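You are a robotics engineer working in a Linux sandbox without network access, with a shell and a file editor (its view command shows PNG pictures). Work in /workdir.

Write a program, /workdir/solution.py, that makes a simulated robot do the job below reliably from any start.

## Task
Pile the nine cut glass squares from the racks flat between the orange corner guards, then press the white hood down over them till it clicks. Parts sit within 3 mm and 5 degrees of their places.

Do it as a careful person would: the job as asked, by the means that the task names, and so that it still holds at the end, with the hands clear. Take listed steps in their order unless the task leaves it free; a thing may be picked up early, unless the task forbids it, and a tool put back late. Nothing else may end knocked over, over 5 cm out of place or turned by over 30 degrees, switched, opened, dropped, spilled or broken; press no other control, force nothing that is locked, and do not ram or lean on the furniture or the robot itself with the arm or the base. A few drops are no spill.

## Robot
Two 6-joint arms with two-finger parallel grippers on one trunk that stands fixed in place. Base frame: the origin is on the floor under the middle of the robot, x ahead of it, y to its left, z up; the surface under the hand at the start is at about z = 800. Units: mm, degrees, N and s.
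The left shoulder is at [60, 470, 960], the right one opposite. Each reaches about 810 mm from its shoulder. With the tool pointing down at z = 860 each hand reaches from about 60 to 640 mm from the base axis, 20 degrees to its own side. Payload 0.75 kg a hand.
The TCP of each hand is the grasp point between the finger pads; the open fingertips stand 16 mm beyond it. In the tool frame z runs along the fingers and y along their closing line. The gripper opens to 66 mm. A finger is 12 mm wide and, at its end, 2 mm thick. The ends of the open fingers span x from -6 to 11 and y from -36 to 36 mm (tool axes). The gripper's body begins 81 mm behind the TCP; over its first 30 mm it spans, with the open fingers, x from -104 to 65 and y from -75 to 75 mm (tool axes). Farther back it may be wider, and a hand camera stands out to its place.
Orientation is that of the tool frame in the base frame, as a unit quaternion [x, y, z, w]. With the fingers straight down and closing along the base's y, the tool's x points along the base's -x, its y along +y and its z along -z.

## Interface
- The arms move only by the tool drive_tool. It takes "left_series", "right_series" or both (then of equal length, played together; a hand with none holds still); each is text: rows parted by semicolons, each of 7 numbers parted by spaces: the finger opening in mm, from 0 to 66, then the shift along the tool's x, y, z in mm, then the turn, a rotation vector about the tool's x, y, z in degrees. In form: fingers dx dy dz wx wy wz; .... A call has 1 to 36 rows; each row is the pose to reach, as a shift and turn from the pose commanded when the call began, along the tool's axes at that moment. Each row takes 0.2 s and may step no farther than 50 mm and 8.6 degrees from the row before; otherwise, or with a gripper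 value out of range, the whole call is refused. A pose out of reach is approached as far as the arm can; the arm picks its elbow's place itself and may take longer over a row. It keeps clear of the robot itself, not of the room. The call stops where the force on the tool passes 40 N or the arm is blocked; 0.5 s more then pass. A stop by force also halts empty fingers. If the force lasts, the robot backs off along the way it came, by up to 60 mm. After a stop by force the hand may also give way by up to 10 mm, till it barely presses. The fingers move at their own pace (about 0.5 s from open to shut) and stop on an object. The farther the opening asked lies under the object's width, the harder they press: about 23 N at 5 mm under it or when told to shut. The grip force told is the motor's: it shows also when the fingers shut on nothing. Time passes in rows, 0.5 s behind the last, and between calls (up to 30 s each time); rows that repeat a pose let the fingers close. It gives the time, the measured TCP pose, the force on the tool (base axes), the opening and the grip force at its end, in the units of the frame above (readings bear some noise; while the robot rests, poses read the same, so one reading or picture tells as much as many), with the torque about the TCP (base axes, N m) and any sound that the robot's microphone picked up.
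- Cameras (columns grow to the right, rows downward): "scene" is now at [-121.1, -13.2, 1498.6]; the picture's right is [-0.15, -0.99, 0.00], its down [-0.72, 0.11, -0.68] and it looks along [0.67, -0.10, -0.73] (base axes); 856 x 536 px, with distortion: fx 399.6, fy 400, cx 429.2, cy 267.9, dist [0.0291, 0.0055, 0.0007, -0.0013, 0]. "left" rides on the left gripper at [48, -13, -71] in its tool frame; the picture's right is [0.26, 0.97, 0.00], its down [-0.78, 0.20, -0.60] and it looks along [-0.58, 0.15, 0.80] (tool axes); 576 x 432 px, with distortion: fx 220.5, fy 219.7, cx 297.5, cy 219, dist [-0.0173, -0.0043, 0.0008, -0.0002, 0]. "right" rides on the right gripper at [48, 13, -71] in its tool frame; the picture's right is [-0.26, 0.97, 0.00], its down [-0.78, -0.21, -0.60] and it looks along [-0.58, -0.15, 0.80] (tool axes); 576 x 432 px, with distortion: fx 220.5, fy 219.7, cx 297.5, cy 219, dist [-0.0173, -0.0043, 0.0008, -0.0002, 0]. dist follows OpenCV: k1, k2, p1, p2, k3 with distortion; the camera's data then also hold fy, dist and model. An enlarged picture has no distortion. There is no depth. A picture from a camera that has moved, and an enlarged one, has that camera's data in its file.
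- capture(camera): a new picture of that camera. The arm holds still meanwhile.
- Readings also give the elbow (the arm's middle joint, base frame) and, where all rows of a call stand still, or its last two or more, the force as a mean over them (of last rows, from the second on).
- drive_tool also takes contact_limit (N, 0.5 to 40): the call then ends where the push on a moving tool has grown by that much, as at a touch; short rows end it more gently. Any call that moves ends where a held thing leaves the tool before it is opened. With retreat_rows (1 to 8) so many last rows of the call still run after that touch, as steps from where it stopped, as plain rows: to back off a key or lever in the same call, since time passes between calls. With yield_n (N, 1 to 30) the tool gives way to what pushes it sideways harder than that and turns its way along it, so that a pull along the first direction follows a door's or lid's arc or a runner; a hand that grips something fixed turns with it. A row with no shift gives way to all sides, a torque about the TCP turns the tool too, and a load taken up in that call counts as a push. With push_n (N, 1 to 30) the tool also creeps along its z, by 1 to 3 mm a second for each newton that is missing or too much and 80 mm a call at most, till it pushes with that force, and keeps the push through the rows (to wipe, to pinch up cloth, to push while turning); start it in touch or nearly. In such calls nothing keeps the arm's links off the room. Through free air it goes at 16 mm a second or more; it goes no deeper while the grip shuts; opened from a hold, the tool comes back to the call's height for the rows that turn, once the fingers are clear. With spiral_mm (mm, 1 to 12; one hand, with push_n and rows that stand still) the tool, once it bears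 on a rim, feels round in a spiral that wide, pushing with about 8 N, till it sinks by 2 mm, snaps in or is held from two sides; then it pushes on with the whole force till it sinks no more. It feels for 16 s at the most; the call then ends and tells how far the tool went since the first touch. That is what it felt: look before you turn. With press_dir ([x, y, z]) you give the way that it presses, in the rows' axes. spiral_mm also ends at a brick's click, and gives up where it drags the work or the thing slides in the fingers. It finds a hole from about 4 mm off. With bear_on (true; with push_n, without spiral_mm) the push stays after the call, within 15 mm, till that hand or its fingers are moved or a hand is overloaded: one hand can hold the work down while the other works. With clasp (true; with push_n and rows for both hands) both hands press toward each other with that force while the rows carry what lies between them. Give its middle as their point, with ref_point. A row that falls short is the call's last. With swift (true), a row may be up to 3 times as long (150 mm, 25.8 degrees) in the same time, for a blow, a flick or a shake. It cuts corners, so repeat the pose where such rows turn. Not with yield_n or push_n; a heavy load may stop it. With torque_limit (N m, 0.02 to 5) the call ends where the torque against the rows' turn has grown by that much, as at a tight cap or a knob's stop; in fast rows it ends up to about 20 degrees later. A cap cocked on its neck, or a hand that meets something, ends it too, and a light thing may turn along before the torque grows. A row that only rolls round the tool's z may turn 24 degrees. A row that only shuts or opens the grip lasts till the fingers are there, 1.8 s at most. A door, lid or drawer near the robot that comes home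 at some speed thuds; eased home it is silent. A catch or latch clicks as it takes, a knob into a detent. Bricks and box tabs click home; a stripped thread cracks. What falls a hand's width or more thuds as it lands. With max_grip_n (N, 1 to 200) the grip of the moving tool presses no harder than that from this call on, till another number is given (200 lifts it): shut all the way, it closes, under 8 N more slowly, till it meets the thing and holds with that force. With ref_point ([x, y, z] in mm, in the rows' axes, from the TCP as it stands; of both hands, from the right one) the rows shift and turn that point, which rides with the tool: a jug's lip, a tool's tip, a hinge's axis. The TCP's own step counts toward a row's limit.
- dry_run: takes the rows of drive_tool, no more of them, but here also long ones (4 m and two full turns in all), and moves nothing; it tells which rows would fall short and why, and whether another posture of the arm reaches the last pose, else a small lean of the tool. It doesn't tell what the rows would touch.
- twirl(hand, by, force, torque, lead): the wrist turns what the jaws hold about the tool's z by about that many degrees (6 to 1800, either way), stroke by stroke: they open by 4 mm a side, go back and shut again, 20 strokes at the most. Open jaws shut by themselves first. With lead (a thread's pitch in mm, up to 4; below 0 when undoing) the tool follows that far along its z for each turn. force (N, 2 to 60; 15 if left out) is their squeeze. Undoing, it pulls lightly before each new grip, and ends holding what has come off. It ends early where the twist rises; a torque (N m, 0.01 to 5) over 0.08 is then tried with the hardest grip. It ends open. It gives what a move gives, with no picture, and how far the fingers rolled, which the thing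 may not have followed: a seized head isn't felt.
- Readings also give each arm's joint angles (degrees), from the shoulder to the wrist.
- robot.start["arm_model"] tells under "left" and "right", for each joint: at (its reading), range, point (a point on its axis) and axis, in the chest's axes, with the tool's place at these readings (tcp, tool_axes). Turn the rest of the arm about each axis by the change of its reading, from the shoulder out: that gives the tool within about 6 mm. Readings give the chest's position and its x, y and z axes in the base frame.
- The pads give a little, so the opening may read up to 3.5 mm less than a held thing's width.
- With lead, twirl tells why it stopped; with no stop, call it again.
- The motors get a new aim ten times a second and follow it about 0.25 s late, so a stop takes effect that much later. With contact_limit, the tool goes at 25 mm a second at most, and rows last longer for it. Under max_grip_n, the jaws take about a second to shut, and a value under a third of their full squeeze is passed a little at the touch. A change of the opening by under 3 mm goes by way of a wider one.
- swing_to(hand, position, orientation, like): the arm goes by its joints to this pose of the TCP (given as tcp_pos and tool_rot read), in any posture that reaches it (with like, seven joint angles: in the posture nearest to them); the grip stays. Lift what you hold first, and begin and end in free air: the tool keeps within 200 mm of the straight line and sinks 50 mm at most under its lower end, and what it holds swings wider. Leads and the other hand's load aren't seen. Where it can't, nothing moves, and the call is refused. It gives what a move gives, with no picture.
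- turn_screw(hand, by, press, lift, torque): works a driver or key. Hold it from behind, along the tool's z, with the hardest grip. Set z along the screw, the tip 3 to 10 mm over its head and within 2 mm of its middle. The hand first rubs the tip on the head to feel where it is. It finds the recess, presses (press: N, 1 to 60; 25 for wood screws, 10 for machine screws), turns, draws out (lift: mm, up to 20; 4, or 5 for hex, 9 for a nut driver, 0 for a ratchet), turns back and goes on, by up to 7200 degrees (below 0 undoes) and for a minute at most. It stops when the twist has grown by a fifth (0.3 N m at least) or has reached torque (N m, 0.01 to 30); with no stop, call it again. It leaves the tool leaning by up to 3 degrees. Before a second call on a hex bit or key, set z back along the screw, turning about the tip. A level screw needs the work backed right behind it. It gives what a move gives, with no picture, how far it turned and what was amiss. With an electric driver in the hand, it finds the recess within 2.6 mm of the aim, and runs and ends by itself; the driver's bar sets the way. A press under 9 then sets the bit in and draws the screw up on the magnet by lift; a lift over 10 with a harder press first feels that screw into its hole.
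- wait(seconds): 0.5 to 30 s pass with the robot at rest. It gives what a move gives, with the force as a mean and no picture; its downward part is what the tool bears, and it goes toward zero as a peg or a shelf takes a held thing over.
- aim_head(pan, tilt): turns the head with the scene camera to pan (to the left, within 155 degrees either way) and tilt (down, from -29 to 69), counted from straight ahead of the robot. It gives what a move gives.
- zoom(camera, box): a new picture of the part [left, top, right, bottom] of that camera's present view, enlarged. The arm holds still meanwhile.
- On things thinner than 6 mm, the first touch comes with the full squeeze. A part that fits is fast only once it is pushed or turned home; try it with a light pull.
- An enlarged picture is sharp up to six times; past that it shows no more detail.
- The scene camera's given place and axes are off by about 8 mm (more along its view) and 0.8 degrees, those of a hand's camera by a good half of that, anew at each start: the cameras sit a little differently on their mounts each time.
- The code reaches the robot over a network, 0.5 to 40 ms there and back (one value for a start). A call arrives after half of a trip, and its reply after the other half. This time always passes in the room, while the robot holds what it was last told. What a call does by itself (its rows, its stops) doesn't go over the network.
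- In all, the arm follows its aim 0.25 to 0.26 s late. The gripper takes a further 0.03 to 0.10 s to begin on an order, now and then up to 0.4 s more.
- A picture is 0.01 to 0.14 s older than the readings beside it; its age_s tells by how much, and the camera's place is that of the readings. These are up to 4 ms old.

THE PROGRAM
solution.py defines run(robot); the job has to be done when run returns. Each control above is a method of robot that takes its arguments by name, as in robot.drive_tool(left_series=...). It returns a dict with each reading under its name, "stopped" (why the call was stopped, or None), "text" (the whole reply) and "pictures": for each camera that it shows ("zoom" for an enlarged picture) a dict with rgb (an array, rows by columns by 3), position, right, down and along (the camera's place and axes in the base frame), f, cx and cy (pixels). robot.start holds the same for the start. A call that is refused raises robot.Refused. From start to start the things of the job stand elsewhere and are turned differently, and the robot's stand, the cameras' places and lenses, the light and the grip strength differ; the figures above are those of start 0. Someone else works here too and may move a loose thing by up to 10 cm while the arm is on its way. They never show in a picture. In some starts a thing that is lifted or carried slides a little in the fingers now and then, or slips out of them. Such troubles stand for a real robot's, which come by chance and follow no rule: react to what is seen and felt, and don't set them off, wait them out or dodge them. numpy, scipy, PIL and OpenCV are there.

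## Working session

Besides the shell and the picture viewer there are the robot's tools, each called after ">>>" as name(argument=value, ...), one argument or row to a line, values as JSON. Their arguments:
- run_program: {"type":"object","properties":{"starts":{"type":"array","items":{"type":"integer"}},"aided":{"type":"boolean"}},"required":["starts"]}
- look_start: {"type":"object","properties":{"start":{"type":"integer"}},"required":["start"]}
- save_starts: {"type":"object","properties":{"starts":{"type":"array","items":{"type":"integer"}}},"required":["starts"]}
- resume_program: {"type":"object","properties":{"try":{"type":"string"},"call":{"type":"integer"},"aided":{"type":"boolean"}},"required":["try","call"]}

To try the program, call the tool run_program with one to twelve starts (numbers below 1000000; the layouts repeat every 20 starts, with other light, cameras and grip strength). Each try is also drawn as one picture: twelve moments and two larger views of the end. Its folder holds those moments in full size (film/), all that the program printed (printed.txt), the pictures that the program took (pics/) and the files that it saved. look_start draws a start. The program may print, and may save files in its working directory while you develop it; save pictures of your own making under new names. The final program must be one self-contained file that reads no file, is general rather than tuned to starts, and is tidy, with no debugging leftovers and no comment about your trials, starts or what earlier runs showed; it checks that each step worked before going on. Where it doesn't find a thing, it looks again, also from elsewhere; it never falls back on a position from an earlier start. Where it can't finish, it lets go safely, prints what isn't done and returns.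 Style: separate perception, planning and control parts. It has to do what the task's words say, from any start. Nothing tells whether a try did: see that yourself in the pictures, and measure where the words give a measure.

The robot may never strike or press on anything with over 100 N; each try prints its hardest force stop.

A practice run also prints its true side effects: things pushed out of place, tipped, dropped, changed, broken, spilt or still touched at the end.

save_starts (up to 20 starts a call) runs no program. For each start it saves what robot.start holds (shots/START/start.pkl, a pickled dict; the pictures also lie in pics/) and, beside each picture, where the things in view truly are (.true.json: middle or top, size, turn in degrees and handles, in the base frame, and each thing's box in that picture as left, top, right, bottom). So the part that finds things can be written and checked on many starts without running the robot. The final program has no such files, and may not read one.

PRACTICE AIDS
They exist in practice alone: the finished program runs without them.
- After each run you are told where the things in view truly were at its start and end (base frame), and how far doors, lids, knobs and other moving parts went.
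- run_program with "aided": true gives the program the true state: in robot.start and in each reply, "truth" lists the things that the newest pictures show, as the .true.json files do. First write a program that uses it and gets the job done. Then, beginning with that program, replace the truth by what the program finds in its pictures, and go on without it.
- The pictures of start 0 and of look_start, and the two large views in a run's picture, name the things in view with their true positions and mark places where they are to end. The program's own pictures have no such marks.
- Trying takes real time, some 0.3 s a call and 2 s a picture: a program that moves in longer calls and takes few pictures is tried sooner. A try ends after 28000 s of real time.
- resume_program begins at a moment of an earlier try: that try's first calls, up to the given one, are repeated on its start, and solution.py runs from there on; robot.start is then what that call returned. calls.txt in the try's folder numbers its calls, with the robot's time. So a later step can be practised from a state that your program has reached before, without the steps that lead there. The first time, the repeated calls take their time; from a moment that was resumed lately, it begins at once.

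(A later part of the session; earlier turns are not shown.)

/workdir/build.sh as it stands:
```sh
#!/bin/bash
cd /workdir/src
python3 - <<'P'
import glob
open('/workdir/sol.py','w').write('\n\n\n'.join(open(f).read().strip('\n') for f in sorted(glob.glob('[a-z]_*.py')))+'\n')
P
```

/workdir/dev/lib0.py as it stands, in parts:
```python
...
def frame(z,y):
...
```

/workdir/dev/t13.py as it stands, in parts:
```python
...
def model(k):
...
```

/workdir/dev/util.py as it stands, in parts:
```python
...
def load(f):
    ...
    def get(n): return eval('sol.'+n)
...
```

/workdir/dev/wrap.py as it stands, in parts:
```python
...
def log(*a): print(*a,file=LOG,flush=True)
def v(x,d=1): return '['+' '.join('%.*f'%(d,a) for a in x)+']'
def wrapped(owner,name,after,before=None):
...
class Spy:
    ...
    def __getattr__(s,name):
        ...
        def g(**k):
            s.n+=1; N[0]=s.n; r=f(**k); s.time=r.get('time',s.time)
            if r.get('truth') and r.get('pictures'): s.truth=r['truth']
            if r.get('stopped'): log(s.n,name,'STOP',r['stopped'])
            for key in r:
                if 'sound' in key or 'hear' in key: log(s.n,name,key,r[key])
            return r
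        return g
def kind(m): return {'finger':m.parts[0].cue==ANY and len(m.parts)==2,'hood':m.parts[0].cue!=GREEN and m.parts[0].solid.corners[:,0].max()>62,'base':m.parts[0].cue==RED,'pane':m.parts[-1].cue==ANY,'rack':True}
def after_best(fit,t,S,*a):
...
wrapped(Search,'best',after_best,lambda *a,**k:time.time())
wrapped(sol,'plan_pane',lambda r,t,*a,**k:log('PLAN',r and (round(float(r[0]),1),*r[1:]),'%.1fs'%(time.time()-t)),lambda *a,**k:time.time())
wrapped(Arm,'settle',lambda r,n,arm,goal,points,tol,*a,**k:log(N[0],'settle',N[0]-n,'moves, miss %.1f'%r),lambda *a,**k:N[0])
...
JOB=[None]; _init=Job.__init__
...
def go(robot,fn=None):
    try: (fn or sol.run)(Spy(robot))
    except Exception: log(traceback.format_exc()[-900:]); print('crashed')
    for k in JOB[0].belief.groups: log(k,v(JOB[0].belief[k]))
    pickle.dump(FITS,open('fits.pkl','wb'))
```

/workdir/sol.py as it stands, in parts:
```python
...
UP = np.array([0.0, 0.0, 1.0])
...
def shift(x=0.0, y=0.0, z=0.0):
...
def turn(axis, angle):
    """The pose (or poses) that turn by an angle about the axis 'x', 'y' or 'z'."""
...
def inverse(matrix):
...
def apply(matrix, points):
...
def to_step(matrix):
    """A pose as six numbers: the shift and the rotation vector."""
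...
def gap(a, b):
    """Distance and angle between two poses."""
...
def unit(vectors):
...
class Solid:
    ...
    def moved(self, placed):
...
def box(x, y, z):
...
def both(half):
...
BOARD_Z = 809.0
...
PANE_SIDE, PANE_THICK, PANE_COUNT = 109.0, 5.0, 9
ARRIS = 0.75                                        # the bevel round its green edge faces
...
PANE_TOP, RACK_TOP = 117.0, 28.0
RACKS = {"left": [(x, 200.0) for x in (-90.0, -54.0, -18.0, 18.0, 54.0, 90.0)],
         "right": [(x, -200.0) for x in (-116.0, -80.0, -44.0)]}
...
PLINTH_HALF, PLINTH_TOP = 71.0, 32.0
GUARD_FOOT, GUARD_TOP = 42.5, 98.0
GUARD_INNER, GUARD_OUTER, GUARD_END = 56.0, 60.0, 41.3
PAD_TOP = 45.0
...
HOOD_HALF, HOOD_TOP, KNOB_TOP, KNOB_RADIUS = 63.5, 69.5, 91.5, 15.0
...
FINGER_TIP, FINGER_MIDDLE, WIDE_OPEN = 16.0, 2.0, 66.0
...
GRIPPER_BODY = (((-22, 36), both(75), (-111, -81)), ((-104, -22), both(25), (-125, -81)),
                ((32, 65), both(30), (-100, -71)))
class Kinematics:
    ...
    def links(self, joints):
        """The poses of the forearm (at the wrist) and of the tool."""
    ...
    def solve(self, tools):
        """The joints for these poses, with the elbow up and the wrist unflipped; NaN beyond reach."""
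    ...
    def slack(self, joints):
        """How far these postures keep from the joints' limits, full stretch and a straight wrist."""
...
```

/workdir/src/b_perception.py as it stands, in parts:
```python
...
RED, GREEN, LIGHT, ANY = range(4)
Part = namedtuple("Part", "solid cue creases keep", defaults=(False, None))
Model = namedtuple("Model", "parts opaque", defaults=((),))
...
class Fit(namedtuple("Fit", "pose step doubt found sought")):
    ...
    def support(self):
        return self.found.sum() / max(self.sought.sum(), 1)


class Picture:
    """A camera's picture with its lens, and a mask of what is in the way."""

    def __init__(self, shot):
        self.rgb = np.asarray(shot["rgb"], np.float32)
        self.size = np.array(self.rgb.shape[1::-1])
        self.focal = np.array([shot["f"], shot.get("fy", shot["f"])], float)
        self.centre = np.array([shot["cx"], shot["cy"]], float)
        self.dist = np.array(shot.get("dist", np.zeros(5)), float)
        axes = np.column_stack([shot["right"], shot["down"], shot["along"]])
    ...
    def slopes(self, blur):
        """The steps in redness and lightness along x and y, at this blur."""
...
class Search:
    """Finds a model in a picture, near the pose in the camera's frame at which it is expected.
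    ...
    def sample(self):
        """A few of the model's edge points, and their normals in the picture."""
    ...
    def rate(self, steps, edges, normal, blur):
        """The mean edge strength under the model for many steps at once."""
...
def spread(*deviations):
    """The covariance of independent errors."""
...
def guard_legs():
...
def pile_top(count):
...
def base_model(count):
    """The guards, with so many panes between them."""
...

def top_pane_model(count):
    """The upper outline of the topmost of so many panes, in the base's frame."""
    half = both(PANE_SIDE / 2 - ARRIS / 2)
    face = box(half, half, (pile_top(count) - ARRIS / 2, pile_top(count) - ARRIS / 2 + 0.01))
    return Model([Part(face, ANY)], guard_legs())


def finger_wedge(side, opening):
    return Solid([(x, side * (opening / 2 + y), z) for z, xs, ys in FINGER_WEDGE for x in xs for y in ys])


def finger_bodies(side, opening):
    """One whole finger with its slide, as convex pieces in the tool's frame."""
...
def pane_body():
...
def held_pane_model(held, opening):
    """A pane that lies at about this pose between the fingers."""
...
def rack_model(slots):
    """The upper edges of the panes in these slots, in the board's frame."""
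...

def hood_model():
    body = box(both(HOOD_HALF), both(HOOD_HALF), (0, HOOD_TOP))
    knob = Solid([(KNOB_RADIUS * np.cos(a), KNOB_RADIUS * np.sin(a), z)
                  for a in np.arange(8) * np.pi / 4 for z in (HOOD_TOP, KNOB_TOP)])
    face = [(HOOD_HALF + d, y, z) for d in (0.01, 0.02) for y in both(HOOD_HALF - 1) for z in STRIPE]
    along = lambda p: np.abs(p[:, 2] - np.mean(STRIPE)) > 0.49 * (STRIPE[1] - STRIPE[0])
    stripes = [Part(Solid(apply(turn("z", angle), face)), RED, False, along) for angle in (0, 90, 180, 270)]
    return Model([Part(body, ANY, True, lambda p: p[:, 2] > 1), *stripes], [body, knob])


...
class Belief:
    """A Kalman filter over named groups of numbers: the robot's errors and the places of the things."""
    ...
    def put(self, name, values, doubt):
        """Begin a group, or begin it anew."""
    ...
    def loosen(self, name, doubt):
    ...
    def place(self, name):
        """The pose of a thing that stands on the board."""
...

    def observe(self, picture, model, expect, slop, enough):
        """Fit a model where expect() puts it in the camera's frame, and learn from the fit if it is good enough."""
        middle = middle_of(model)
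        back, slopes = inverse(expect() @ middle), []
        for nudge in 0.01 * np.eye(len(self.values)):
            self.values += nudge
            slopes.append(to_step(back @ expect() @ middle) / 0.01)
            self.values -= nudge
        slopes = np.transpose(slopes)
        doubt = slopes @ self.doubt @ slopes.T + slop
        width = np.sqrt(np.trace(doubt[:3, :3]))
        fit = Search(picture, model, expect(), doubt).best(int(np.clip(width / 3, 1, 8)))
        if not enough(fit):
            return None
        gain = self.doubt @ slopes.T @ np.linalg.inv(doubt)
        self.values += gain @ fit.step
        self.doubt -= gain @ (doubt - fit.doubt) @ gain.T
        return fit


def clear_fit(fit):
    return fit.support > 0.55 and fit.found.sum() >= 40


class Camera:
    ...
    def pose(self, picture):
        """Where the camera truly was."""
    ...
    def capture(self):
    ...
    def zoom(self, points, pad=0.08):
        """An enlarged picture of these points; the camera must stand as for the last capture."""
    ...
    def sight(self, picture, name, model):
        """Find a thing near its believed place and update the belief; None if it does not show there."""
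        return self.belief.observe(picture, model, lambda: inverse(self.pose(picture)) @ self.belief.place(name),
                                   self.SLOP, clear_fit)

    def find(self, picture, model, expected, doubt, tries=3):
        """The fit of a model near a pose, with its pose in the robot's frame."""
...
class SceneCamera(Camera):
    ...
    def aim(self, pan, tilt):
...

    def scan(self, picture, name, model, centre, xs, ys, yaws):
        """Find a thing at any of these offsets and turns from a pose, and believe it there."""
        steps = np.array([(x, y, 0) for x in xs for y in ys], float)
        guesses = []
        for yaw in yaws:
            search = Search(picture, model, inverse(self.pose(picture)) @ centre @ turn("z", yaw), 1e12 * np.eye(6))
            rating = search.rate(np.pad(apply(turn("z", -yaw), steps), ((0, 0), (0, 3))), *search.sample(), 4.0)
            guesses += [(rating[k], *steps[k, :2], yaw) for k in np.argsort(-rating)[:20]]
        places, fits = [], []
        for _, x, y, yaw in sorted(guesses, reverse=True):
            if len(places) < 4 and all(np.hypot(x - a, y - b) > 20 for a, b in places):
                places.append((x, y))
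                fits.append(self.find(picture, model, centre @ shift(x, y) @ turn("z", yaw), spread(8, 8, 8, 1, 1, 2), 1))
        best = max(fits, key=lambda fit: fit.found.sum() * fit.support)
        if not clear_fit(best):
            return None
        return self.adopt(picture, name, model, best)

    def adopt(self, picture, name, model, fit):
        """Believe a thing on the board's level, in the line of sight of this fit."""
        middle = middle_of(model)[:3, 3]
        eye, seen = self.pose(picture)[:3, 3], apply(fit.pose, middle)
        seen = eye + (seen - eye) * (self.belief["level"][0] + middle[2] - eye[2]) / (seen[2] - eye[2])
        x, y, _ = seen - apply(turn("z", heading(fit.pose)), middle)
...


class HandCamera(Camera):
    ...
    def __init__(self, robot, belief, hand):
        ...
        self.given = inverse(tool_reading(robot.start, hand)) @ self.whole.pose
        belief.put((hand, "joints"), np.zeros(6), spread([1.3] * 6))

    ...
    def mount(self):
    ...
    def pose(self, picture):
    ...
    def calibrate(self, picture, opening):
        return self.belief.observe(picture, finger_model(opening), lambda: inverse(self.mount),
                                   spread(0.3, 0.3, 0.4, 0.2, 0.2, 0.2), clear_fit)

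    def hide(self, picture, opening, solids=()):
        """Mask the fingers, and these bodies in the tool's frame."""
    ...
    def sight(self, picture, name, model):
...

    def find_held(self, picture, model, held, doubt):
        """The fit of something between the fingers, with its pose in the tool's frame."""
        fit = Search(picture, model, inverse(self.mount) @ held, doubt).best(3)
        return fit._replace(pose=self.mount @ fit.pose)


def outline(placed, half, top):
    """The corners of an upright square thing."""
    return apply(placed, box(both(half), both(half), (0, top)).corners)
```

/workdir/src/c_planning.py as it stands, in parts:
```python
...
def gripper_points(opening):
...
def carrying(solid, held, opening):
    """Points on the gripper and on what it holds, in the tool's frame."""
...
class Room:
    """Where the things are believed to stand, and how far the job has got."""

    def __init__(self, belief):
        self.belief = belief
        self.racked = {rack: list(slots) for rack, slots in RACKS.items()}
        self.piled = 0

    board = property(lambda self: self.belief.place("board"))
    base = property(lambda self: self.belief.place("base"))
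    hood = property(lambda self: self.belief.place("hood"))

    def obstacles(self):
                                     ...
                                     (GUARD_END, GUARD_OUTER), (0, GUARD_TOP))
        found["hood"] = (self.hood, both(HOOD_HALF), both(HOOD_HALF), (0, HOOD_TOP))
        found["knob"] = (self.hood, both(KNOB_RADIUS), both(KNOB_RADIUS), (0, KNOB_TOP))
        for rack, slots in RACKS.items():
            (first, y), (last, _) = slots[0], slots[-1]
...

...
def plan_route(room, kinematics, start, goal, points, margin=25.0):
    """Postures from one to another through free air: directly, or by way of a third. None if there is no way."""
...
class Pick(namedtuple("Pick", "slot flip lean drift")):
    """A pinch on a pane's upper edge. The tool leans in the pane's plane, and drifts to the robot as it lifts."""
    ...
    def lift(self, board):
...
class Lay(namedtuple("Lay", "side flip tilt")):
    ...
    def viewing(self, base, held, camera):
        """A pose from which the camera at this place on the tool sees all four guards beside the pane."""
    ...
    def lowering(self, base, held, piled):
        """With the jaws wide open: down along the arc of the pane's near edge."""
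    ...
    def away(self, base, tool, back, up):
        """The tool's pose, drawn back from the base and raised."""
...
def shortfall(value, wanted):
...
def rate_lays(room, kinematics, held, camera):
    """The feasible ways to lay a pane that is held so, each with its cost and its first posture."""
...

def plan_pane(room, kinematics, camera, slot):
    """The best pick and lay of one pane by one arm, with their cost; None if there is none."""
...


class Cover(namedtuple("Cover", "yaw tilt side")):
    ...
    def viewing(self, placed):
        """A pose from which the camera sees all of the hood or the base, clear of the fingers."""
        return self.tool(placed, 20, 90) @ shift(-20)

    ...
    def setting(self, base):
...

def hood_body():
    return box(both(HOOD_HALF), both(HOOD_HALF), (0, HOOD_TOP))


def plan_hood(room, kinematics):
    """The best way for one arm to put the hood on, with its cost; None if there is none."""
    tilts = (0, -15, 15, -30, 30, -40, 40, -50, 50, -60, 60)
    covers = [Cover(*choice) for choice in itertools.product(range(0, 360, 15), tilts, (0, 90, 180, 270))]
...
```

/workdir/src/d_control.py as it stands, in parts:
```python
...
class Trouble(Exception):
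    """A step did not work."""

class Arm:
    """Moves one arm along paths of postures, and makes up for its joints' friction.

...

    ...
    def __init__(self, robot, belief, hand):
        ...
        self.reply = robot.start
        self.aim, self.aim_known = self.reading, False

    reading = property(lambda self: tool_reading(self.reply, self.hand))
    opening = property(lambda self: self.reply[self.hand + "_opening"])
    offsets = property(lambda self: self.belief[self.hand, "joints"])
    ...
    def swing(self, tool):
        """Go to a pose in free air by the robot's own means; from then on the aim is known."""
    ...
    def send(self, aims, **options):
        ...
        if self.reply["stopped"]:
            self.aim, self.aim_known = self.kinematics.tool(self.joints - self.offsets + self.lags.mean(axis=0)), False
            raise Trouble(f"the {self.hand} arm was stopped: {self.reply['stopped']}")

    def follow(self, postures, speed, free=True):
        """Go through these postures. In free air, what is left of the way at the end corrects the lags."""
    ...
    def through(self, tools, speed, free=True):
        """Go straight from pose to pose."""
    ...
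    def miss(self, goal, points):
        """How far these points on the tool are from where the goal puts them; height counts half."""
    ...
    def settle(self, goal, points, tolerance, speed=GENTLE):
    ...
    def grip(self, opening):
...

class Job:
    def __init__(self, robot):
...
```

```bash
cd /workdir && python3 - <<'E'
p='/workdir/src/b_perception.py'; s=open(p).read()
s=s.replace('''        return self.found.sum() / max(self.sought.sum(), 1)
''','''        return self.found.sum() / max(self.sought.sum(), 1)

    @property
    def clear(self):
        """Whether the picture shows the thing beyond doubt."""
        return self.support > 0.58 and self.found.sum() >= 40

    @property
    def contrary(self):
        """Whether the thing's place is in view and the thing is not there."""
        return self.support < 0.35 and self.sought.sum() >= 20
''')
i=s.index('def top_pane_model'); j=s.index('def finger_wedge(')
s=s[:i]+'''def pile_model(count):
    """The upper outline of so many panes, in the base's frame."""
    top = pile_top(count) - ARRIS / 2
    pile = box(both(PANE_SIDE / 2), both(PANE_SIDE / 2), (PAD_TOP, top))
    return Model([Part(pile, GREEN, False, lambda p: p[:, 2] > top - 0.01)], guard_legs())


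'''+s[j:]
s=s.replace('''def hood_model():
    body = box(both(HOOD_HALF), both(HOOD_HALF), (0, HOOD_TOP))
''','''def hood_body():
    return box(both(HOOD_HALF), both(HOOD_HALF), (0, HOOD_TOP))


def hood_model():
    body = hood_body()
''')
s=s.replace('''    def observe(self, picture, model, expect, slop, enough):
        """Fit a model where expect() puts it in the camera's frame, and learn from the fit if it is good enough."""''','''    def observe(self, picture, model, expect, slop):
        """Fit a model where expect() puts it in the camera's frame, and learn from the fit if it is clear."""''')
s=s.replace('''        if not enough(fit):
            return None
        gain = self.doubt @ slopes.T @ np.linalg.inv(doubt)
        self.values += gain @ fit.step
        self.doubt -= gain @ (doubt - fit.doubt) @ gain.T
        return fit


def clear_fit(fit):
    return fit.support > 0.55 and fit.found.sum() >= 40
''','''        if fit.clear:
            gain = self.doubt @ slopes.T @ np.linalg.inv(doubt)
            self.values += gain @ fit.step
            self.doubt -= gain @ (doubt - fit.doubt) @ gain.T
        return fit
''')
s=s.replace('''        """Find a thing near its believed place and update the belief; None if it does not show there."""
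        return self.belief.observe(picture, model, lambda: inverse(self.pose(picture)) @ self.belief.place(name),
                                   self.SLOP, clear_fit)''','''        """Find a thing near its believed place, and update the belief."""
        return self.belief.observe(picture, model, lambda: inverse(self.pose(picture)) @ self.belief.place(name), self.SLOP)''')
i=s.index('    def scan('); j=s.index('    def adopt(')
s=s[:i]+'''    def hide(self, picture, *groups):
        """Mask bodies; each group is some bodies and their pose in the robot's frame."""
        for solids, placed in groups:
            picture.cover(solids, inverse(self.pose(picture)) @ placed, 6)
        return picture

    def scan(self, picture, name, model, centre, xs, ys, yaws):
        """Seek a thing at any of these offsets and turns from a pose; tell whether it was found."""
        steps = np.array([(x, y, 0) for x in xs for y in ys], float)
        guesses = []
        for yaw in yaws:
            search = Search(picture, model, inverse(self.pose(picture)) @ centre @ turn("z", yaw), 1e12 * np.eye(6))
            rating = search.rate(np.pad(apply(turn("z", -yaw), steps), ((0, 0), (0, 3))), *search.sample(), 4.0)
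            guesses += [(rating[k], *steps[k, :2], yaw) for k in np.argsort(-rating)[:20]]
        places, fits = [], []
        for _, x, y, yaw in sorted(guesses, reverse=True):
            if len(places) < 4 and all(np.hypot(x - a, y - b) > 20 for a, b in places):
                places.append((x, y))
                fits.append(self.find(picture, model, centre @ shift(x, y) @ turn("z", yaw), spread(8, 8, 8, 1, 1, 2), 1))
        best = max(fits, key=lambda fit: fit.found.sum() * fit.support)
        return best.clear and self.adopt(picture, name, model, best).clear

'''+s[j:]
s=s.replace("spread([1.3] * 6))","spread([1.2] * 3, [2.2] * 3))")
s=s.replace("spread(0.3, 0.3, 0.4, 0.2, 0.2, 0.2), clear_fit)","spread(0.3, 0.3, 0.4, 0.2, 0.2, 0.2))")
s=s.replace('''    def find_held(self, picture, model, held, doubt):
        """The fit of something between the fingers, with its pose in the tool's frame."""
        fit = Search(picture, model, inverse(self.mount) @ held, doubt).best(3)
        return fit._replace(pose=self.mount @ fit.pose)
''','''    def find_held(self, picture, model, held, doubt):
        """The fit of something between the fingers, with its pose in the tool's frame. It may have slid far."""
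        fit = Search(picture, model, inverse(self.mount) @ held, doubt).best(2)
        if fit.support < 0.8:
            wider = Search(picture, model, inverse(self.mount) @ held, 12 * doubt).best(6)
            fit = wider if wider.support > fit.support + 0.1 else fit
        return fit._replace(pose=self.mount @ fit.pose)
''')
open(p,'w').write(s)

p='/workdir/src/c_planning.py'; s=open(p).read()
s=s.replace('''def hood_body():
    return box(both(HOOD_HALF), both(HOOD_HALF), (0, HOOD_TOP))


''','')
s=s.replace("return self.tool(placed, 20, 90) @ shift(-20)","return self.tool(placed, 20, 70)")
s=s.replace('''        found["hood"] = (self.hood, both(HOOD_HALF), both(HOOD_HALF), (0, HOOD_TOP))
        found["knob"] = (self.hood, both(KNOB_RADIUS), both(KNOB_RADIUS), (0, KNOB_TOP))
''','''        if self.hood_is != "carried":
            found["hood"] = (self.hood, both(HOOD_HALF), both(HOOD_HALF), (0, HOOD_TOP))
            found["knob"] = (self.hood, both(KNOB_RADIUS), both(KNOB_RADIUS), (0, KNOB_TOP))
''')
s=s.replace('''        self.piled = 0

''','''        self.piled = 0
        self.hood_is = "aside"      # then "carried", then "on"

''')
s=s.replace('''    hood = property(lambda self: self.belief.place("hood"))
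''','''    hood = property(lambda self: self.base @ shift(z=PLINTH_TOP) if self.hood_is == "on" else self.belief.place("hood"))
''')
s=s.replace('''def plan_pane(room''','''def plan_lay(room, kinematics, camera, held, joints):
    """The best way to lay a pane that is held so, from this posture; None if there is none."""
    plans = [(cost + np.abs(above - joints).max() / 40, lay) for cost, lay, above in rate_lays(room, kinematics, held, camera)]
    return min(plans)[1] if plans else None


def plan_pane(room''')
open(p,'w').write(s)

p='/workdir/src/d_control.py'; s=open(p).read()
s=s[:s.index('class Job:')]
s=s.replace('''class Arm:
''','''Load = namedtuple("Load", "body held waiting")      # a body, its pose in the tool, and where the tool may wait with it


class Arm:
''')
s=s.replace('''        self.aim, self.aim_known = self.reading, False

''','''        self.aim, self.aim_known = self.reading, False
        self.load = None

''')
s=s.replace('''            self.aim, self.aim_known = self.kinematics.tool(self.joints - self.offsets + self.lags.mean(axis=0)), False
''','''            self.aim, self.aim_known = self.reading, False
''')
s=s.rstrip()+'''

    def points(self):
        """Points on the gripper and its load, in the tool's frame."""
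        return carrying(self.load.body, self.load.held, self.opening) if self.load else gripper_points(WIDE_OPEN)

    def bodies(self):
        """What the arm hides from the scene camera: groups of bodies, each with its pose."""
        forearm, tool = self.kinematics.links(self.joints)
        hand = [box(*spans) for spans in GRIPPER_BODY] + [box(both(40), both(40), (-230, -81))]
        hand += [body for side in (-1, 1) for body in finger_bodies(side, self.opening)]
        hand += [self.load.body.moved(self.load.held)] if self.load else []
        return (hand, tool), ([box(both(40), both(40), (-330, 30))], forearm)


class Job:
    """The job's steps. Each checks its outcome, and returns the step that follows or raises Trouble."""

    MOST_SETBACKS = 8
    HEAD_VIEWS = ((0, 47), (-14, 54), (14, 41))

    def __init__(self, robot):
        self.belief = Belief()
        self.belief.put("level", [BOARD_Z], spread(1.5))
        self.room = Room(self.belief)
        self.scene = SceneCamera(robot, self.belief)
        self.arms = {hand: Arm(robot, self.belief, hand) for hand in RACKS}
        self.arm = self.arms["left"]
        self.pick = self.lay = self.cover = None
        self.setbacks = 0

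    # ---- Moving --------------------------------------------------------------

    def travel(self, tool):
        arm = self.arm
        route = plan_route(self.room, arm.kinematics, arm.joints, arm.kinematics.solve(tool), arm.points())
        if route is None:
            raise Trouble(f"there is no free way for the {arm.hand} arm")
        arm.follow(route, arm.FAST)

    @staticmethod
    def parking(arm):
        return shift(300, -520 * arm.kinematics.sense, 1150) @ turn("y", 180)

    def park(self):
        if gap(self.arm.pose, self.parking(self.arm))[0] > 60:
            self.travel(self.parking(self.arm))
        if not self.arm.aim_known:
            self.arm.swing(self.parking(self.arm))

    def employ(self, hand):
        """Work with this arm from now on, and keep the other out of the way."""
        if hand != self.arm.hand:
            self.park()
            self.arm = self.arms[hand]

    def rise(self):
        """Lift the tool and its load clear of the work, as straight up as the arm can."""
        arm = self.arm
        lack = shortfall(apply(arm.pose, arm.points())[:, 2].min(), BOARD_Z + PANE_TOP + 20)
        inward = unit(arm.kinematics.root[:3, 3] - arm.pose[:3, 3]) * (1, 1, 0)
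        for share in (0, 0.15, 0.3, 0.6) if lack else ():
            goal = shift(*(lack * (UP + share * inward))) @ arm.pose
            if arm.kinematics.slack(arm.kinematics.solve(goal)) > 0:
                return arm.through([goal], arm.GENTLE, False)

    # ---- Looking -------------------------------------------------------------

    def overview(self, points):
        """The scene camera's enlarged picture of these points, with the arm masked."""
        return self.scene.hide(self.scene.zoom(points), *self.arm.bodies())

    def locate(self, name, model, centre, spans, step, yaws):
        """Find a thing with the scene camera: first within these spans round a pose, then farther off."""
        for look, view in enumerate(self.HEAD_VIEWS):
            if look:
                self.scene.aim(*view)
            xs, ys = (np.arange(-span - 60 * look, span + 60 * look + 1, size) for span, size in zip(spans, step))
            corners = np.vstack([part.solid.corners for part in model.parts])
            region = np.vstack([corners + (x, y, 0) for x in xs[[0, -1]] for y in ys[[0, -1]]])
            if self.scene.scan(self.overview(apply(centre, 0.85 * region)), name, model, centre, xs, ys, yaws):
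                return
        raise Trouble(f"the {name} is not to be seen")

    def survey(self):
        room, quarter = self.room, np.arange(-45, 45, 6)
        self.scene.aim(*self.HEAD_VIEWS[0])
        slots = [slot for rack in room.racked.values() for slot in rack]
        if len(slots) == PANE_COUNT:
            self.locate("board", rack_model(slots), shift(430, 20, BOARD_Z), (130, 200), (4, 12), np.arange(-8, 9))
        elif slots:
            self.belief.loosen("board", spread(6, 6, 1))
            self.scene.sight(self.overview(apply(room.board, [(*slot, PANE_TOP) for slot in slots])), "board", rack_model(slots))
        if room.hood_is != "on":
            self.locate("base", base_model(room.piled), room.board @ shift(20), (150, 130), (5, 5), quarter)
        if room.hood_is == "aside":
            self.locate("hood", hood_model(), room.board @ shift(70, -190), (110, 130), (5, 5), quarter)

    def look(self, name, model, enlarged=None):
        """Sight a thing with the hand's camera; if it does not show, once more from a little aside."""
        arm = self.arm
        for again in (False, True):
            if again:
                arm.through([shift(z=10) @ arm.pose @ shift(0, 0, -15) @ turn("z", 8)], arm.GENTLE)
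            picture = arm.camera.capture()
            if arm.load and not again:
                self.check_load(picture)
            if enlarged is not None:
                picture = arm.camera.zoom(enlarged)
            fit = arm.camera.sight(self.unobstructed(picture), name, model)
            if fit.clear:
                return fit
        raise Trouble(f"the {name} is not where it was")

    def unobstructed(self, picture):
        arm = self.arm
        return arm.camera.hide(picture, arm.opening, [arm.load.body.moved(arm.load.held)] if arm.load else [])

    def look_at_base(self):
        self.look("base", base_model(self.room.piled), outline(self.room.base, GUARD_OUTER + 8, GUARD_TOP))

    def check_load(self, picture):
        """See how the load lies between the fingers now."""
        arm, held = self.arm, self.arm.load.held
        if self.room.hood_is == "carried":
            fit = arm.camera.find_held(arm.camera.hide(picture, arm.opening), hood_model(), held, spread(3, 3, 3, 3, 3, 2))
        else:
            fit = arm.camera.find_held(picture, held_pane_model(held, arm.opening), held, spread(4, 0.5, 4, 0.7, 3, 0.7))
        if not fit.clear:
            raise Trouble("the load does not show between the fingers")
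        arm.load = arm.load._replace(held=fit.pose)

    def bring(self, goal_for, corners, tolerance):
        """Bring these corners of the load to their goal, a function of how it is held; it may slide meanwhile."""
        arm = self.arm
        for _ in range(4):
            arm.settle(goal_for(arm.load.held), apply(arm.load.held, corners), tolerance)
            picture = arm.camera.capture()
            self.check_load(picture)
            if arm.camera.sight(self.unobstructed(picture), "base", base_model(self.room.piled)).contrary:
                raise Trouble("the base is not where it was")
            if arm.miss(goal_for(arm.load.held), apply(arm.load.held, corners)) < tolerance + 0.8:
                return
        raise Trouble("the load cannot be brought in line with the guards")

    # ---- The steps -----------------------------------------------------------

    def get_ready(self):
        for arm in self.arms.values():
            arm.camera.calibrate(arm.camera.whole, arm.opening)
            arm.swing(self.parking(arm))
            arm.camera.calibrate(arm.camera.capture(), arm.opening)
        self.survey()
        return self.take_pane

    def choose_pane(self):
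        room, plans = self.room, []
        for hand, arm in self.arms.items():
            for slots in filter(None, room.racked.values()):
                plan = plan_pane(room, arm.kinematics, arm.camera.mount[:3, 3], slots[0])
                plans += [(plan[0] + 12 * (arm is not self.arm), hand, plan[1])] if plan else []
        if not plans:
            raise Trouble("no arm can bring another pane to the base")
        return min(plans)[1:]

    def take_pane(self):
        hand, pick = self.choose_pane()
        self.employ(hand)
        arm, room, self.pick = self.arm, self.room, pick
        rack = next(slots for slots in room.racked.values() if pick.slot in slots)
        tips = [(x, 0, FINGER_TIP) for x in both(20)]
        for back in (110, 50)[len(rack) not in map(len, RACKS.values()):]:
            self.travel(pick.tool(room.board, back))
            fit = self.look("board", rack_model(rack))
        if fit.found[0] < 0.4 * fit.sought[0]:
            raise Trouble("a pane is not in its slot")
        arm.grip(pick.OPENING)
        arm.settle(pick.tool(room.board, 32), tips, 2.5)
        if arm.settle(pick.tool(room.board), tips, 1.3) > 4:
            raise Trouble("the fingers do not get round the pane")
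        arm.grip(0)
        if not PANE_THICK - 3.5 < arm.opening < PANE_THICK + 2:
            raise Trouble("the fingers shut on no pane")
        rack.remove(pick.slot)
        arm.load = Load(pane_body(), pick.held, pick.lift(room.board)[-1])
        arm.through(pick.lift(room.board), arm.GENTLE)
        return self.lay_pane

    def lay_pane(self):
        arm, room = self.arm, self.room
        camera, floor = arm.camera.mount[:3, 3], pile_top(room.piled)
        lay = self.lay = plan_lay(room, arm.kinematics, camera, arm.load.held, arm.joints)
        if lay is None:
            raise Trouble("the pane cannot be laid as it is held")
        self.travel(lay.viewing(room.base, arm.load.held, camera))
        self.look_at_base()
        holding = lambda height, gap: lay.holding(room.base, arm.load.held, height, gap)
        corners = [(x, 0, PANE_SIDE) for x in both(PANE_SIDE / 2)]
        arm.through([holding(lay.ABOVE, 8), holding(lay.ENTRY, 4)], arm.GENTLE)
        self.bring(lambda held: lay.holding(room.base, held, lay.ENTRY, 4), corners, 1.2)
        arm.through([holding(floor + 4, 3), holding(floor, 0.5)], arm.SLOW, False)
        self.check_load(arm.camera.capture())
        if arm.miss(holding(floor, 0.5), apply(arm.load.held, corners)) > 4.5:
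            raise Trouble("the pane did not go in between the guards")
        arc, waiting = lay.lowering(room.base, arm.load.held, room.piled), arm.load.waiting
        arm.load = None
        room.piled += 1
        arm.grip(WIDE_OPEN)
        arm.through(arc, arm.GENTLE, False)
        arm.through([lay.away(room.base, arc[-1], lay.PULL, 0)], arm.SLOW / 2, False)
        arm.through([lay.away(room.base, arc[-1], lay.PULL, 90)], arm.FAST)
        self.travel(waiting)
        return self.check_pile

    def pile_is_flat(self):
        room, scene = self.room, self.scene
        self.belief.loosen("base", spread(1.5, 1.5, 0.7))
        picture = self.overview(outline(room.base, PLINTH_HALF + 10, GUARD_TOP + 10))
        guards = scene.sight(picture, "base", base_model(room.piled))
        top = Search(picture, pile_model(room.piled), guards.pose, spread(0.7, 0.7, 3, 1, 1, 0.5)).best(2)
        return guards.clear and top.support > 0.75 and abs(top.step[2]) < 4 and np.hypot(*top.step[3:5]) < 1.6

    def check_pile(self):
        if not self.pile_is_flat():
            self.park()
            if not self.pile_is_flat():
                raise Trouble("the last pane does not lie flat")
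        return self.take_pane if self.room.piled < PANE_COUNT else self.take_hood

    def take_hood(self):
        room = self.room
        plans = [(plan, hand) for hand, arm in self.arms.items() if (plan := plan_hood(room, arm.kinematics))]
        if not plans:
            raise Trouble("no arm can bring the hood to the base")
        (_, cover), hand = min(plans)
        self.employ(hand)
        arm, self.cover = self.arm, cover
        self.travel(cover.setting(room.base)[0])
        self.look_at_base()
        self.travel(cover.viewing(room.hood))
        self.look("hood", hood_model())
        pads = [(x, 0, 0) for x in both(20)]
        arm.settle(cover.tool(room.hood, 15, 25), pads, 3)
        self.look("hood", hood_model())
        if arm.settle(cover.tool(room.hood), pads, 1.5) > 4:
            raise Trouble("the fingers do not get round the knob")
        arm.grip(0)
        if not 2 * KNOB_RADIUS - 8 < arm.opening < 2 * KNOB_RADIUS + 3:
            raise Trouble("the fingers shut on no knob")
        arm.load, room.hood_is = Load(hood_body(), cover.held, cover.tool(room.hood, cover.ABOVE)), "carried"
        arm.through([arm.load.waiting], arm.GENTLE)
        return self.set_hood

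    def set_hood(self):
        arm, room, cover = self.arm, self.room, self.cover
        holding = lambda height: cover.holding(room.base, arm.load.held, height)
        rim = lambda: (inverse(room.base) @ arm.pose @ arm.load.held)[2, 3]
        self.check_load(arm.camera.capture())
        self.travel(holding(cover.ABOVE))
        picture = self.overview(outline(room.base, PLINTH_HALF + 10, GUARD_TOP + 10))
        if self.scene.sight(picture, "base", base_model(room.piled)).contrary:
            raise Trouble("the base is not where it was")
        self.bring(lambda held: cover.holding(room.base, held, cover.ENTRY), hood_body().corners, 1.3)
        for height in (GUARD_TOP - 18, PLINTH_TOP + 14):
            arm.through([holding(height)], arm.SLOW, False)
            if rim() > height + 9:
                raise Trouble("the hood does not go over the guards")
        for depth in (2, 10, 18, 26):
            arm.through([holding(PLINTH_TOP - depth)], arm.SLOW, False)
            if arm.reply.get("heard") and rim() < PLINTH_TOP + 6:
                break
        else:
            raise Trouble("the hood does not click")
        arm.through([arm.pose], arm.SLOW, False)
        arm.load, room.hood_is = None, "on"
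        arm.grip(WIDE_OPEN)
        arm.through([cover.tool(room.base @ turn("z", cover.side), PLINTH_TOP + 25, 35)], arm.GENTLE, False)
        return self.check_hood

    def check_hood(self):
        self.park()
        seat = self.room.hood
        fit = self.scene.find(self.overview(outline(seat, HOOD_HALF + 15, KNOB_TOP)), hood_model(), seat, spread(2, 2, 3, 1, 1, 1))
        if not fit.clear or max(gap(fit.pose, seat)) > 6:
            raise Trouble("the hood does not sit on the base")

    # ---- Setbacks ------------------------------------------------------------

    def recover(self, step):
        """Back out of a step that did not work, look round anew, and return the step to go on with."""
        arm = self.arm
        if arm.load and arm.opening < 1.5:
            raise Trouble("the load slipped out of the fingers")
        if not arm.load and arm.asked_opening == 0:
            arm.grip(Pick.OPENING if step == self.take_pane else WIDE_OPEN)
        self.rise()
        if arm.load:
            self.travel(arm.load.waiting)
        else:
            arm.grip(WIDE_OPEN)
            self.park()
        self.survey()
        return step

    def do(self):
        step = self.get_ready
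        while step:
            try:
                step = step()
            except Trouble as trouble:
                print(f"Setback: {trouble}.")
                self.setbacks += 1
                if self.setbacks > self.MOST_SETBACKS:
                    raise
                step = self.recover(step)


def run(robot):
    Job(robot).do()
'''
open(p,'w').write(s)

p='/workdir/dev/wrap.py'; s=open(p).read()
s=s.replace("if 'sound' in key or 'hear' in key","if 'hear' in key")
s=s.replace("'pane':m.parts[-1].cue==ANY,'rack':True}","'pane':m.parts[-1].cue==ANY,'pile':len(m.opaque)==8,'rack':True}")
s=s.replace("wrapped(sol,'plan_pane',lambda r,t,*a,**k:log('PLAN',r and (round(float(r[0]),1),*r[1:]),'%.1fs'%(time.time()-t)),lambda *a,**k:time.time())",
"""wrapped(Job,'choose_pane',lambda r,t,*a,**k:log(N[0],'PICK',JOB[0].room.piled,r[0],tuple(r[1]),'%.1fs'%(time.time()-t)),lambda *a,**k:time.time())
wrapped(sol,'plan_lay',lambda r,t,*a,**k:log(N[0],'LAY',r))
wrapped(sol,'plan_hood',lambda r,t,*a,**k:log(N[0],'COVER',r))
def said(*a): log(N[0],'SAID',*a); print(N[0],*a)
sol.print=said
def after_load(r,old,job,*a):
    arm=job.arm; log(N[0],'held change',v(to_step(inverse(old)@arm.load.held)),'in base',v(apply(inverse(job.room.base@turn('z',(job.cover or job.lay).side))@arm.pose@arm.load.held,[(-54.5,0,109),(54.5,0,109)] if not job.cover else [(0,0,0)]).ravel()))
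wrapped(Job,'check_load',after_load,lambda job,*a:job.arm.load.held)""")
s=s.replace("except Exception: log(traceback.format_exc()[-900:]); print('crashed')","except Exception as e: log(traceback.format_exc()[-900:]); print('crashed',repr(e))")
open(p,'w').write(s)
E
./build.sh; cat > solution.py <<'E'
import sys; sys.path.insert(0,'/workdir/dev')
from wrap import *
def run(robot): go(robot)
E
cp solution.py dev/plain.py; python3 -c "import sol"
```

```text
(no output)
```

>>> run_program(
  starts=[8,2],
  aided=true,
)

```text
start 8: the program ran to its end; ended at 489 s after 252 calls; force stops 0; side effects: none; picture: runs/018_start8/film.png
truly, at the start (base frame, mm): square packing base middle [351.0, -35.0, 858.0], turned 69.0 degrees; cut glass square middle [304.0, 188.0, 871.0], turned -91.0 degrees; cut glass square middle [340.0, 187.0, 871.0], turned -91.0 degrees; cut glass square middle [376.0, 187.0, 871.0], turned -91.0 degrees; cut glass square middle [412.0, 186.0, 871.0], turned -91.0 degrees; cut glass square middle [448.0, 186.0, 871.0], turned -91.0 degrees; cut glass square middle [484.0, 185.0, 871.0], turned -91.0 degrees; cut glass square middle [271.0, -211.0, 871.0], turned -91.0 degrees; cut glass square middle [307.0, -212.0, 871.0], turned -91.0 degrees; cut glass square middle [343.0, -213.0, 871.0], turned -91.0 degrees; white packing hood middle [462.0, -210.0, 855.0], turned -91.0 degrees; packing board middle [390.0, -14.0, 818.0], turned -91.0 degrees; top square of the stack middle [625.0, 266.0, 973.0], turned -89.0 degrees; stacked glass square middle [624.0, 267.0, 963.0], turned -90.0 degrees; stacked glass square middle [627.0, 265.0, 968.0], turned -90.0 degrees; stacked glass square middle [624.0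, 266.0, 958.0], turned -90.0 degrees
truly, at the end (base frame, mm): square packing base middle [351.0, -35.0, 858.0], turned 69.0 degrees; cut glass square middle [352.0, -34.0, 856.0], turned -111.0 degrees; cut glass square middle [352.0, -35.0, 861.0], turned -112.0 degrees; cut glass square middle [352.0, -35.0, 866.0], turned -111.0 degrees; cut glass square middle [352.0, -34.0, 871.0], turned -112.0 degrees; cut glass square middle [352.0, -36.0, 876.0], turned -111.0 degrees; cut glass square middle [353.0, -34.0, 881.0], turned -112.0 degrees; cut glass square middle [352.0, -34.0, 886.0], turned -21.0 degrees; cut glass square middle [351.0, -34.0, 891.0], turned -21.0 degrees; cut glass square middle [352.0, -34.0, 896.0], turned -22.0 degrees; white packing hood middle [351.0, -35.0, 888.0], turned -112.0 degrees; single glass square middle [258.0, -567.0, 802.0], turned -83.0 degrees; first square of the single glass strip middle [252.0, -397.0, 802.0], turned -91.0 degrees; second square of the single glass strip middle [361.0, -399.0, 802.0], turned -91.0 degrees; third square of the single glass strip middle [470.0, -401.0, 802.0], turned -91.0 degrees; top square of the stack middle [625.0, 266.0, 973.0], turned -89.0 degrees

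start 2: the program ran to its end; ended at 69 s after 38 calls; force stops 0; side effects: pile square0 is still touched; picture: runs/018_start2/film.png
truly, at the start (base frame, mm): square packing base middle [465.0, -92.0, 858.0], turned -30.0 degrees; cut glass square middle [348.0, 130.0, 871.0], turned -90.0 degrees; cut glass square middle [384.0, 130.0, 871.0], turned -90.0 degrees; cut glass square middle [420.0, 130.0, 871.0], turned -90.0 degrees; cut glass square middle [456.0, 130.0, 871.0], turned -90.0 degrees; cut glass square middle [492.0, 130.0, 871.0], turned -90.0 degrees; cut glass square middle [528.0, 130.0, 871.0], turned -90.0 degrees; cut glass square middle [322.0, -270.0, 871.0], turned -90.0 degrees; cut glass square middle [358.0, -270.0, 871.0], turned -90.0 degrees; cut glass square middle [394.0, -270.0, 871.0], turned -90.0 degrees; white packing hood middle [513.0, -265.0, 855.0], turned -90.0 degrees; packing board middle [438.0, -70.0, 818.0], turned -90.0 degrees; first square of the single glass strip middle [302.0, -447.0, 802.0], turned -91.0 degrees; second square of the single glass strip middle [411.0, -449.0, 802.0], turned -91.0 degrees; third square of the single glass strip middle [520.0, -451.0, 802.0], turned -91.0 degrees; leaflet middle [719.0, -127.0, 933.0], turned -93.0 degrees
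truly, at the end (base frame, mm): square packing base middle [474.0, -97.0, 869.0], turned -30.0 degrees; cut glass square middle [482.0, -108.0, 928.0], turned -121.0 degrees; cut glass square middle [384.0, 130.0, 871.0], turned -90.0 degrees; cut glass square middle [420.0, 130.0, 871.0], turned -90.0 degrees; cut glass square middle [492.0, 130.0, 871.0], turned -90.0 degrees; cut glass square middle [528.0, 130.0, 871.0], turned -90.0 degrees; cut glass square middle [322.0, -270.0, 871.0], turned -90.0 degrees; cut glass square middle [358.0, -270.0, 871.0], turned -90.0 degrees; cut glass square middle [394.0, -270.0, 871.0], turned -90.0 degrees; white packing hood middle [513.0, -265.0, 855.0], turned -90.0 degrees; packing board middle [438.0, -70.0, 818.0], turned -90.0 degrees; leaflet middle [719.0, -127.0, 933.0], turned -93.0 degrees; first square of the single glass strip middle [302.0, -447.0, 802.0], turned -91.0 degrees; single glass square middle [308.0, -617.0, 802.0], turned -83.0 degrees; second square of the single glass strip middle [411.0, -449.0, 802.0], turned -91.0 degrees; stacked glass square middle [672.0, 215.0, 938.0], turned -89.0 degrees
37 Setback: the pane did not go in between the guards.
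crashed Refused('row 1 steps farther than a row can; nothing moved')
```

```bash
cd /workdir/runs/018_start2 && cat log.txt | cut -c1-200; ls | tr '\n' ' '; cd /workdir; R=runs/018_start2; python3 mont.py pics/m.png 3 0.9 $(ls $R/o0[23]*_{base,pane}.jpg | sort)
```

```text
0 finger [-1.7 -1.3 -5.7 -0.3 -0.0 0.2] sup 0.98/168 z2 3 prior [4.4 4.1 4.7 0.5 0.5 0.5] 0.5s
2 finger [-0.0 0.0 -0.1 -0.1 -0.1 -0.0] sup 0.99/168 z2 0 prior [0.5 0.5 0.7 0.4 0.4 0.3] 0.1s
2 finger [-0.8 3.8 -2.4 0.1 0.2 -0.2] sup 0.94/162 z2 2 prior [4.4 4.1 4.7 0.5 0.5 0.5] 0.3s
4 finger [-0.1 0.0 0.0 0.1 0.1 0.0] sup 0.98/162 z2 0 prior [0.5 0.5 0.7 0.4 0.4 0.3] 0.1s
7 rack [9.9 3.5 -11.0 0.4 0.5 -0.1] sup 0.96/376 z2 1 prior [23.9 23.8 12.4 0.8 0.8 3.1] 1.4s
8 base [3.2 1.3 -3.8 0.4 0.3 -0.0] sup 0.89/198 z2 1 prior [23.0 23.6 4.7 0.6 0.6 3.1] 1.4s
9 hood [2.1 -0.9 -2.2 0.4 0.1 -0.0] sup 0.95/448 z2 1 prior [22.0 22.5 2.2 0.5 0.4 3.1] 1.5s
9 PICK 0 left ((-90.0, 200.0), 0, 0, 0) 2.4s
11 rack [16.4 -11.4 0.9 2.5 -1.4 0.5] sup 0.99/351 z2 4 prior [16.1 25.1 13.1 2.6 2.5 2.6] 1.7s
13 rack [-0.9 -1.5 1.2 0.5 -0.1 0.2] sup 0.98/433 z2 4 prior [1.0 1.3 1.3 0.7 0.5 0.4] 0.1s
14 grip 24.0 24.2
15 settle 1 moves, miss 1.1
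16 settle 1 moves, miss 1.3
17 grip 0 4.4
18 LAY Lay(side=0, flip=0, tilt=38)
20 pane [0.1 0.3 1.3 0.1 0.9 -0.1] sup 0.99/160 z2 1 prior [4.0 0.5 4.0 0.7 3.0 0.7] 0.2s
20 held change [-0.3 0.3 1.4 0.1 0.9 -0.1] in base [-17.4 -42.3 181.3 -18.8 66.7 181.8]
21 base [6.4 -22.5 1.7 -1.2 0.1 -0.7] sup 0.59/251 z2 6 prior [4.1 11.6 1.4 0.9 0.3 0.7] 0.6s
27 settle 5 moves, miss 1.0
28 pane [0.4 -0.1 -0.2 0.2 1.0 -0.2] sup 0.98/161 z2 0 prior [4.0 0.5 4.0 0.7 3.0 0.7] 0.4s
28 held change [-0.1 0.0 -0.2 0.2 1.0 -0.2] in base [50.8 -52.6 105.9 48.8 56.4 106.5]
28 base [-0.1 -0.4 0.4 -0.0 0.1 -0.1] sup 0.54/122 z2 0 prior [1.0 1.1 1.4 0.4 0.3 0.3] 0.1s
34 settle 6 moves, miss 1.5
35 pane [0.1 0.2 -0.0 -0.1 0.1 -0.3] sup 0.99/179 z2 0 prior [4.0 0.5 4.0 0.7 3.0 0.7] 0.3s
35 held change [0.0 0.2 -0.0 -0.1 0.1 -0.3] in base [51.9 -54.9 110.3 51.3 54.1 110.0]
35 base [-0.5 -1.1 -0.3 -0.0 0.0 0.3] sup 0.58/137 z2 2 prior [1.0 1.2 1.5 0.4 0.3 0.3] 0.1s
36 contact move, off [2.7 -6.1 28.2] 3.5 deg
37 pane [1.2 -1.6 8.8 -1.6 0.7 -1.3] sup 0.78/183 z2 24 prior [4.0 0.5 4.0 0.7 3.0 0.7] 0.3s
37 pane [5.3 -1.9 7.1 -1.5 8.7 -2.2] sup 0.76/193 z2 4 prior [13.9 1.7 13.9 2.4 10.4 2.4] 1.1s
37 held change [0.9 -2.4 8.8 -1.6 0.7 -1.3] in base [71.3 -58.2 77.5 68.7 50.6 72.4]
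37 SAID Setback: the pane did not go in between the guards.
~~~~~~~~~~~~~~~^^^^^^^^^^^^
  File "/workdir/sol.py", line 1040, in push_through
    self.send(self.kinematics.tool(np.vstack([aims, aims[-1], rows[-1] + middle]) - self.offsets))
    ~~~~~~~~~^^^^^^^^^^^^^^^^^^^^^^^^^^^^^^^^^^^^^^^^^^^^^^^^^^^^^^^^^^^^^^^^^^^^^^^^^^^^^^^^^^^^^
  File "/workdir/sol.py", line 1012, in send
    self.reply = self.robot.drive_tool(**{self.hand + "_series": "; ".join(rows)}, **options)
                 ~~~~~~~~~~~~~~~~~~~~~^^^^^^^^^^^^^^^^^^^^^^^^^^^^^^^^^^^^^^^^^^^^^^^^^^^^^^^
  File "/workdir/dev/wrap.py", line 19, in g
    s.n+=1; N[0]=s.n; r=f(**k); s.time=r.get('time',s.time)
                        ~^^^^^
    return self._answer()
           ~~~~~~~~~~~~^^
Refused: row 1 steps farther than a row can; nothing moved

level [808.8]
('scene', 'mount') [4.6 -6.2 -3.9 0.7 1.3 -0.4]
('left', 'mount') [1.8 -4.3 3.7 0.1 -0.1 -0.3]
('left', 'joints') [-0.8 -0.4 0.6 2.9 -1.1 -2.1]
('right', 'mount') [-3.9 -1.5 2.0 -0.1 0.0 0.2]
('right', 'joints') [-0.0 -0.0 -0.0 -0.0 -0.0 -0.0]
board [441.6 -71.0 0.1]
base [468.9 -97.0 -30.4]
hood [516.2 -271.0 0.1]
calls.txt film film.png fits.pkl log.txt o000_finger.jpg o002_finger.jpg o004_finger.jpg o007_rack.jpg o008_base.jpg o009_hood.jpg o011_rack.jpg o013_rack.jpg o020_pane.jpg o021_base.jpg o028_base.jpg o028_pane.jpg o035_base.jpg o035_pane.jpg o037_pane.jpg pics printed.txt solution.py 
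```

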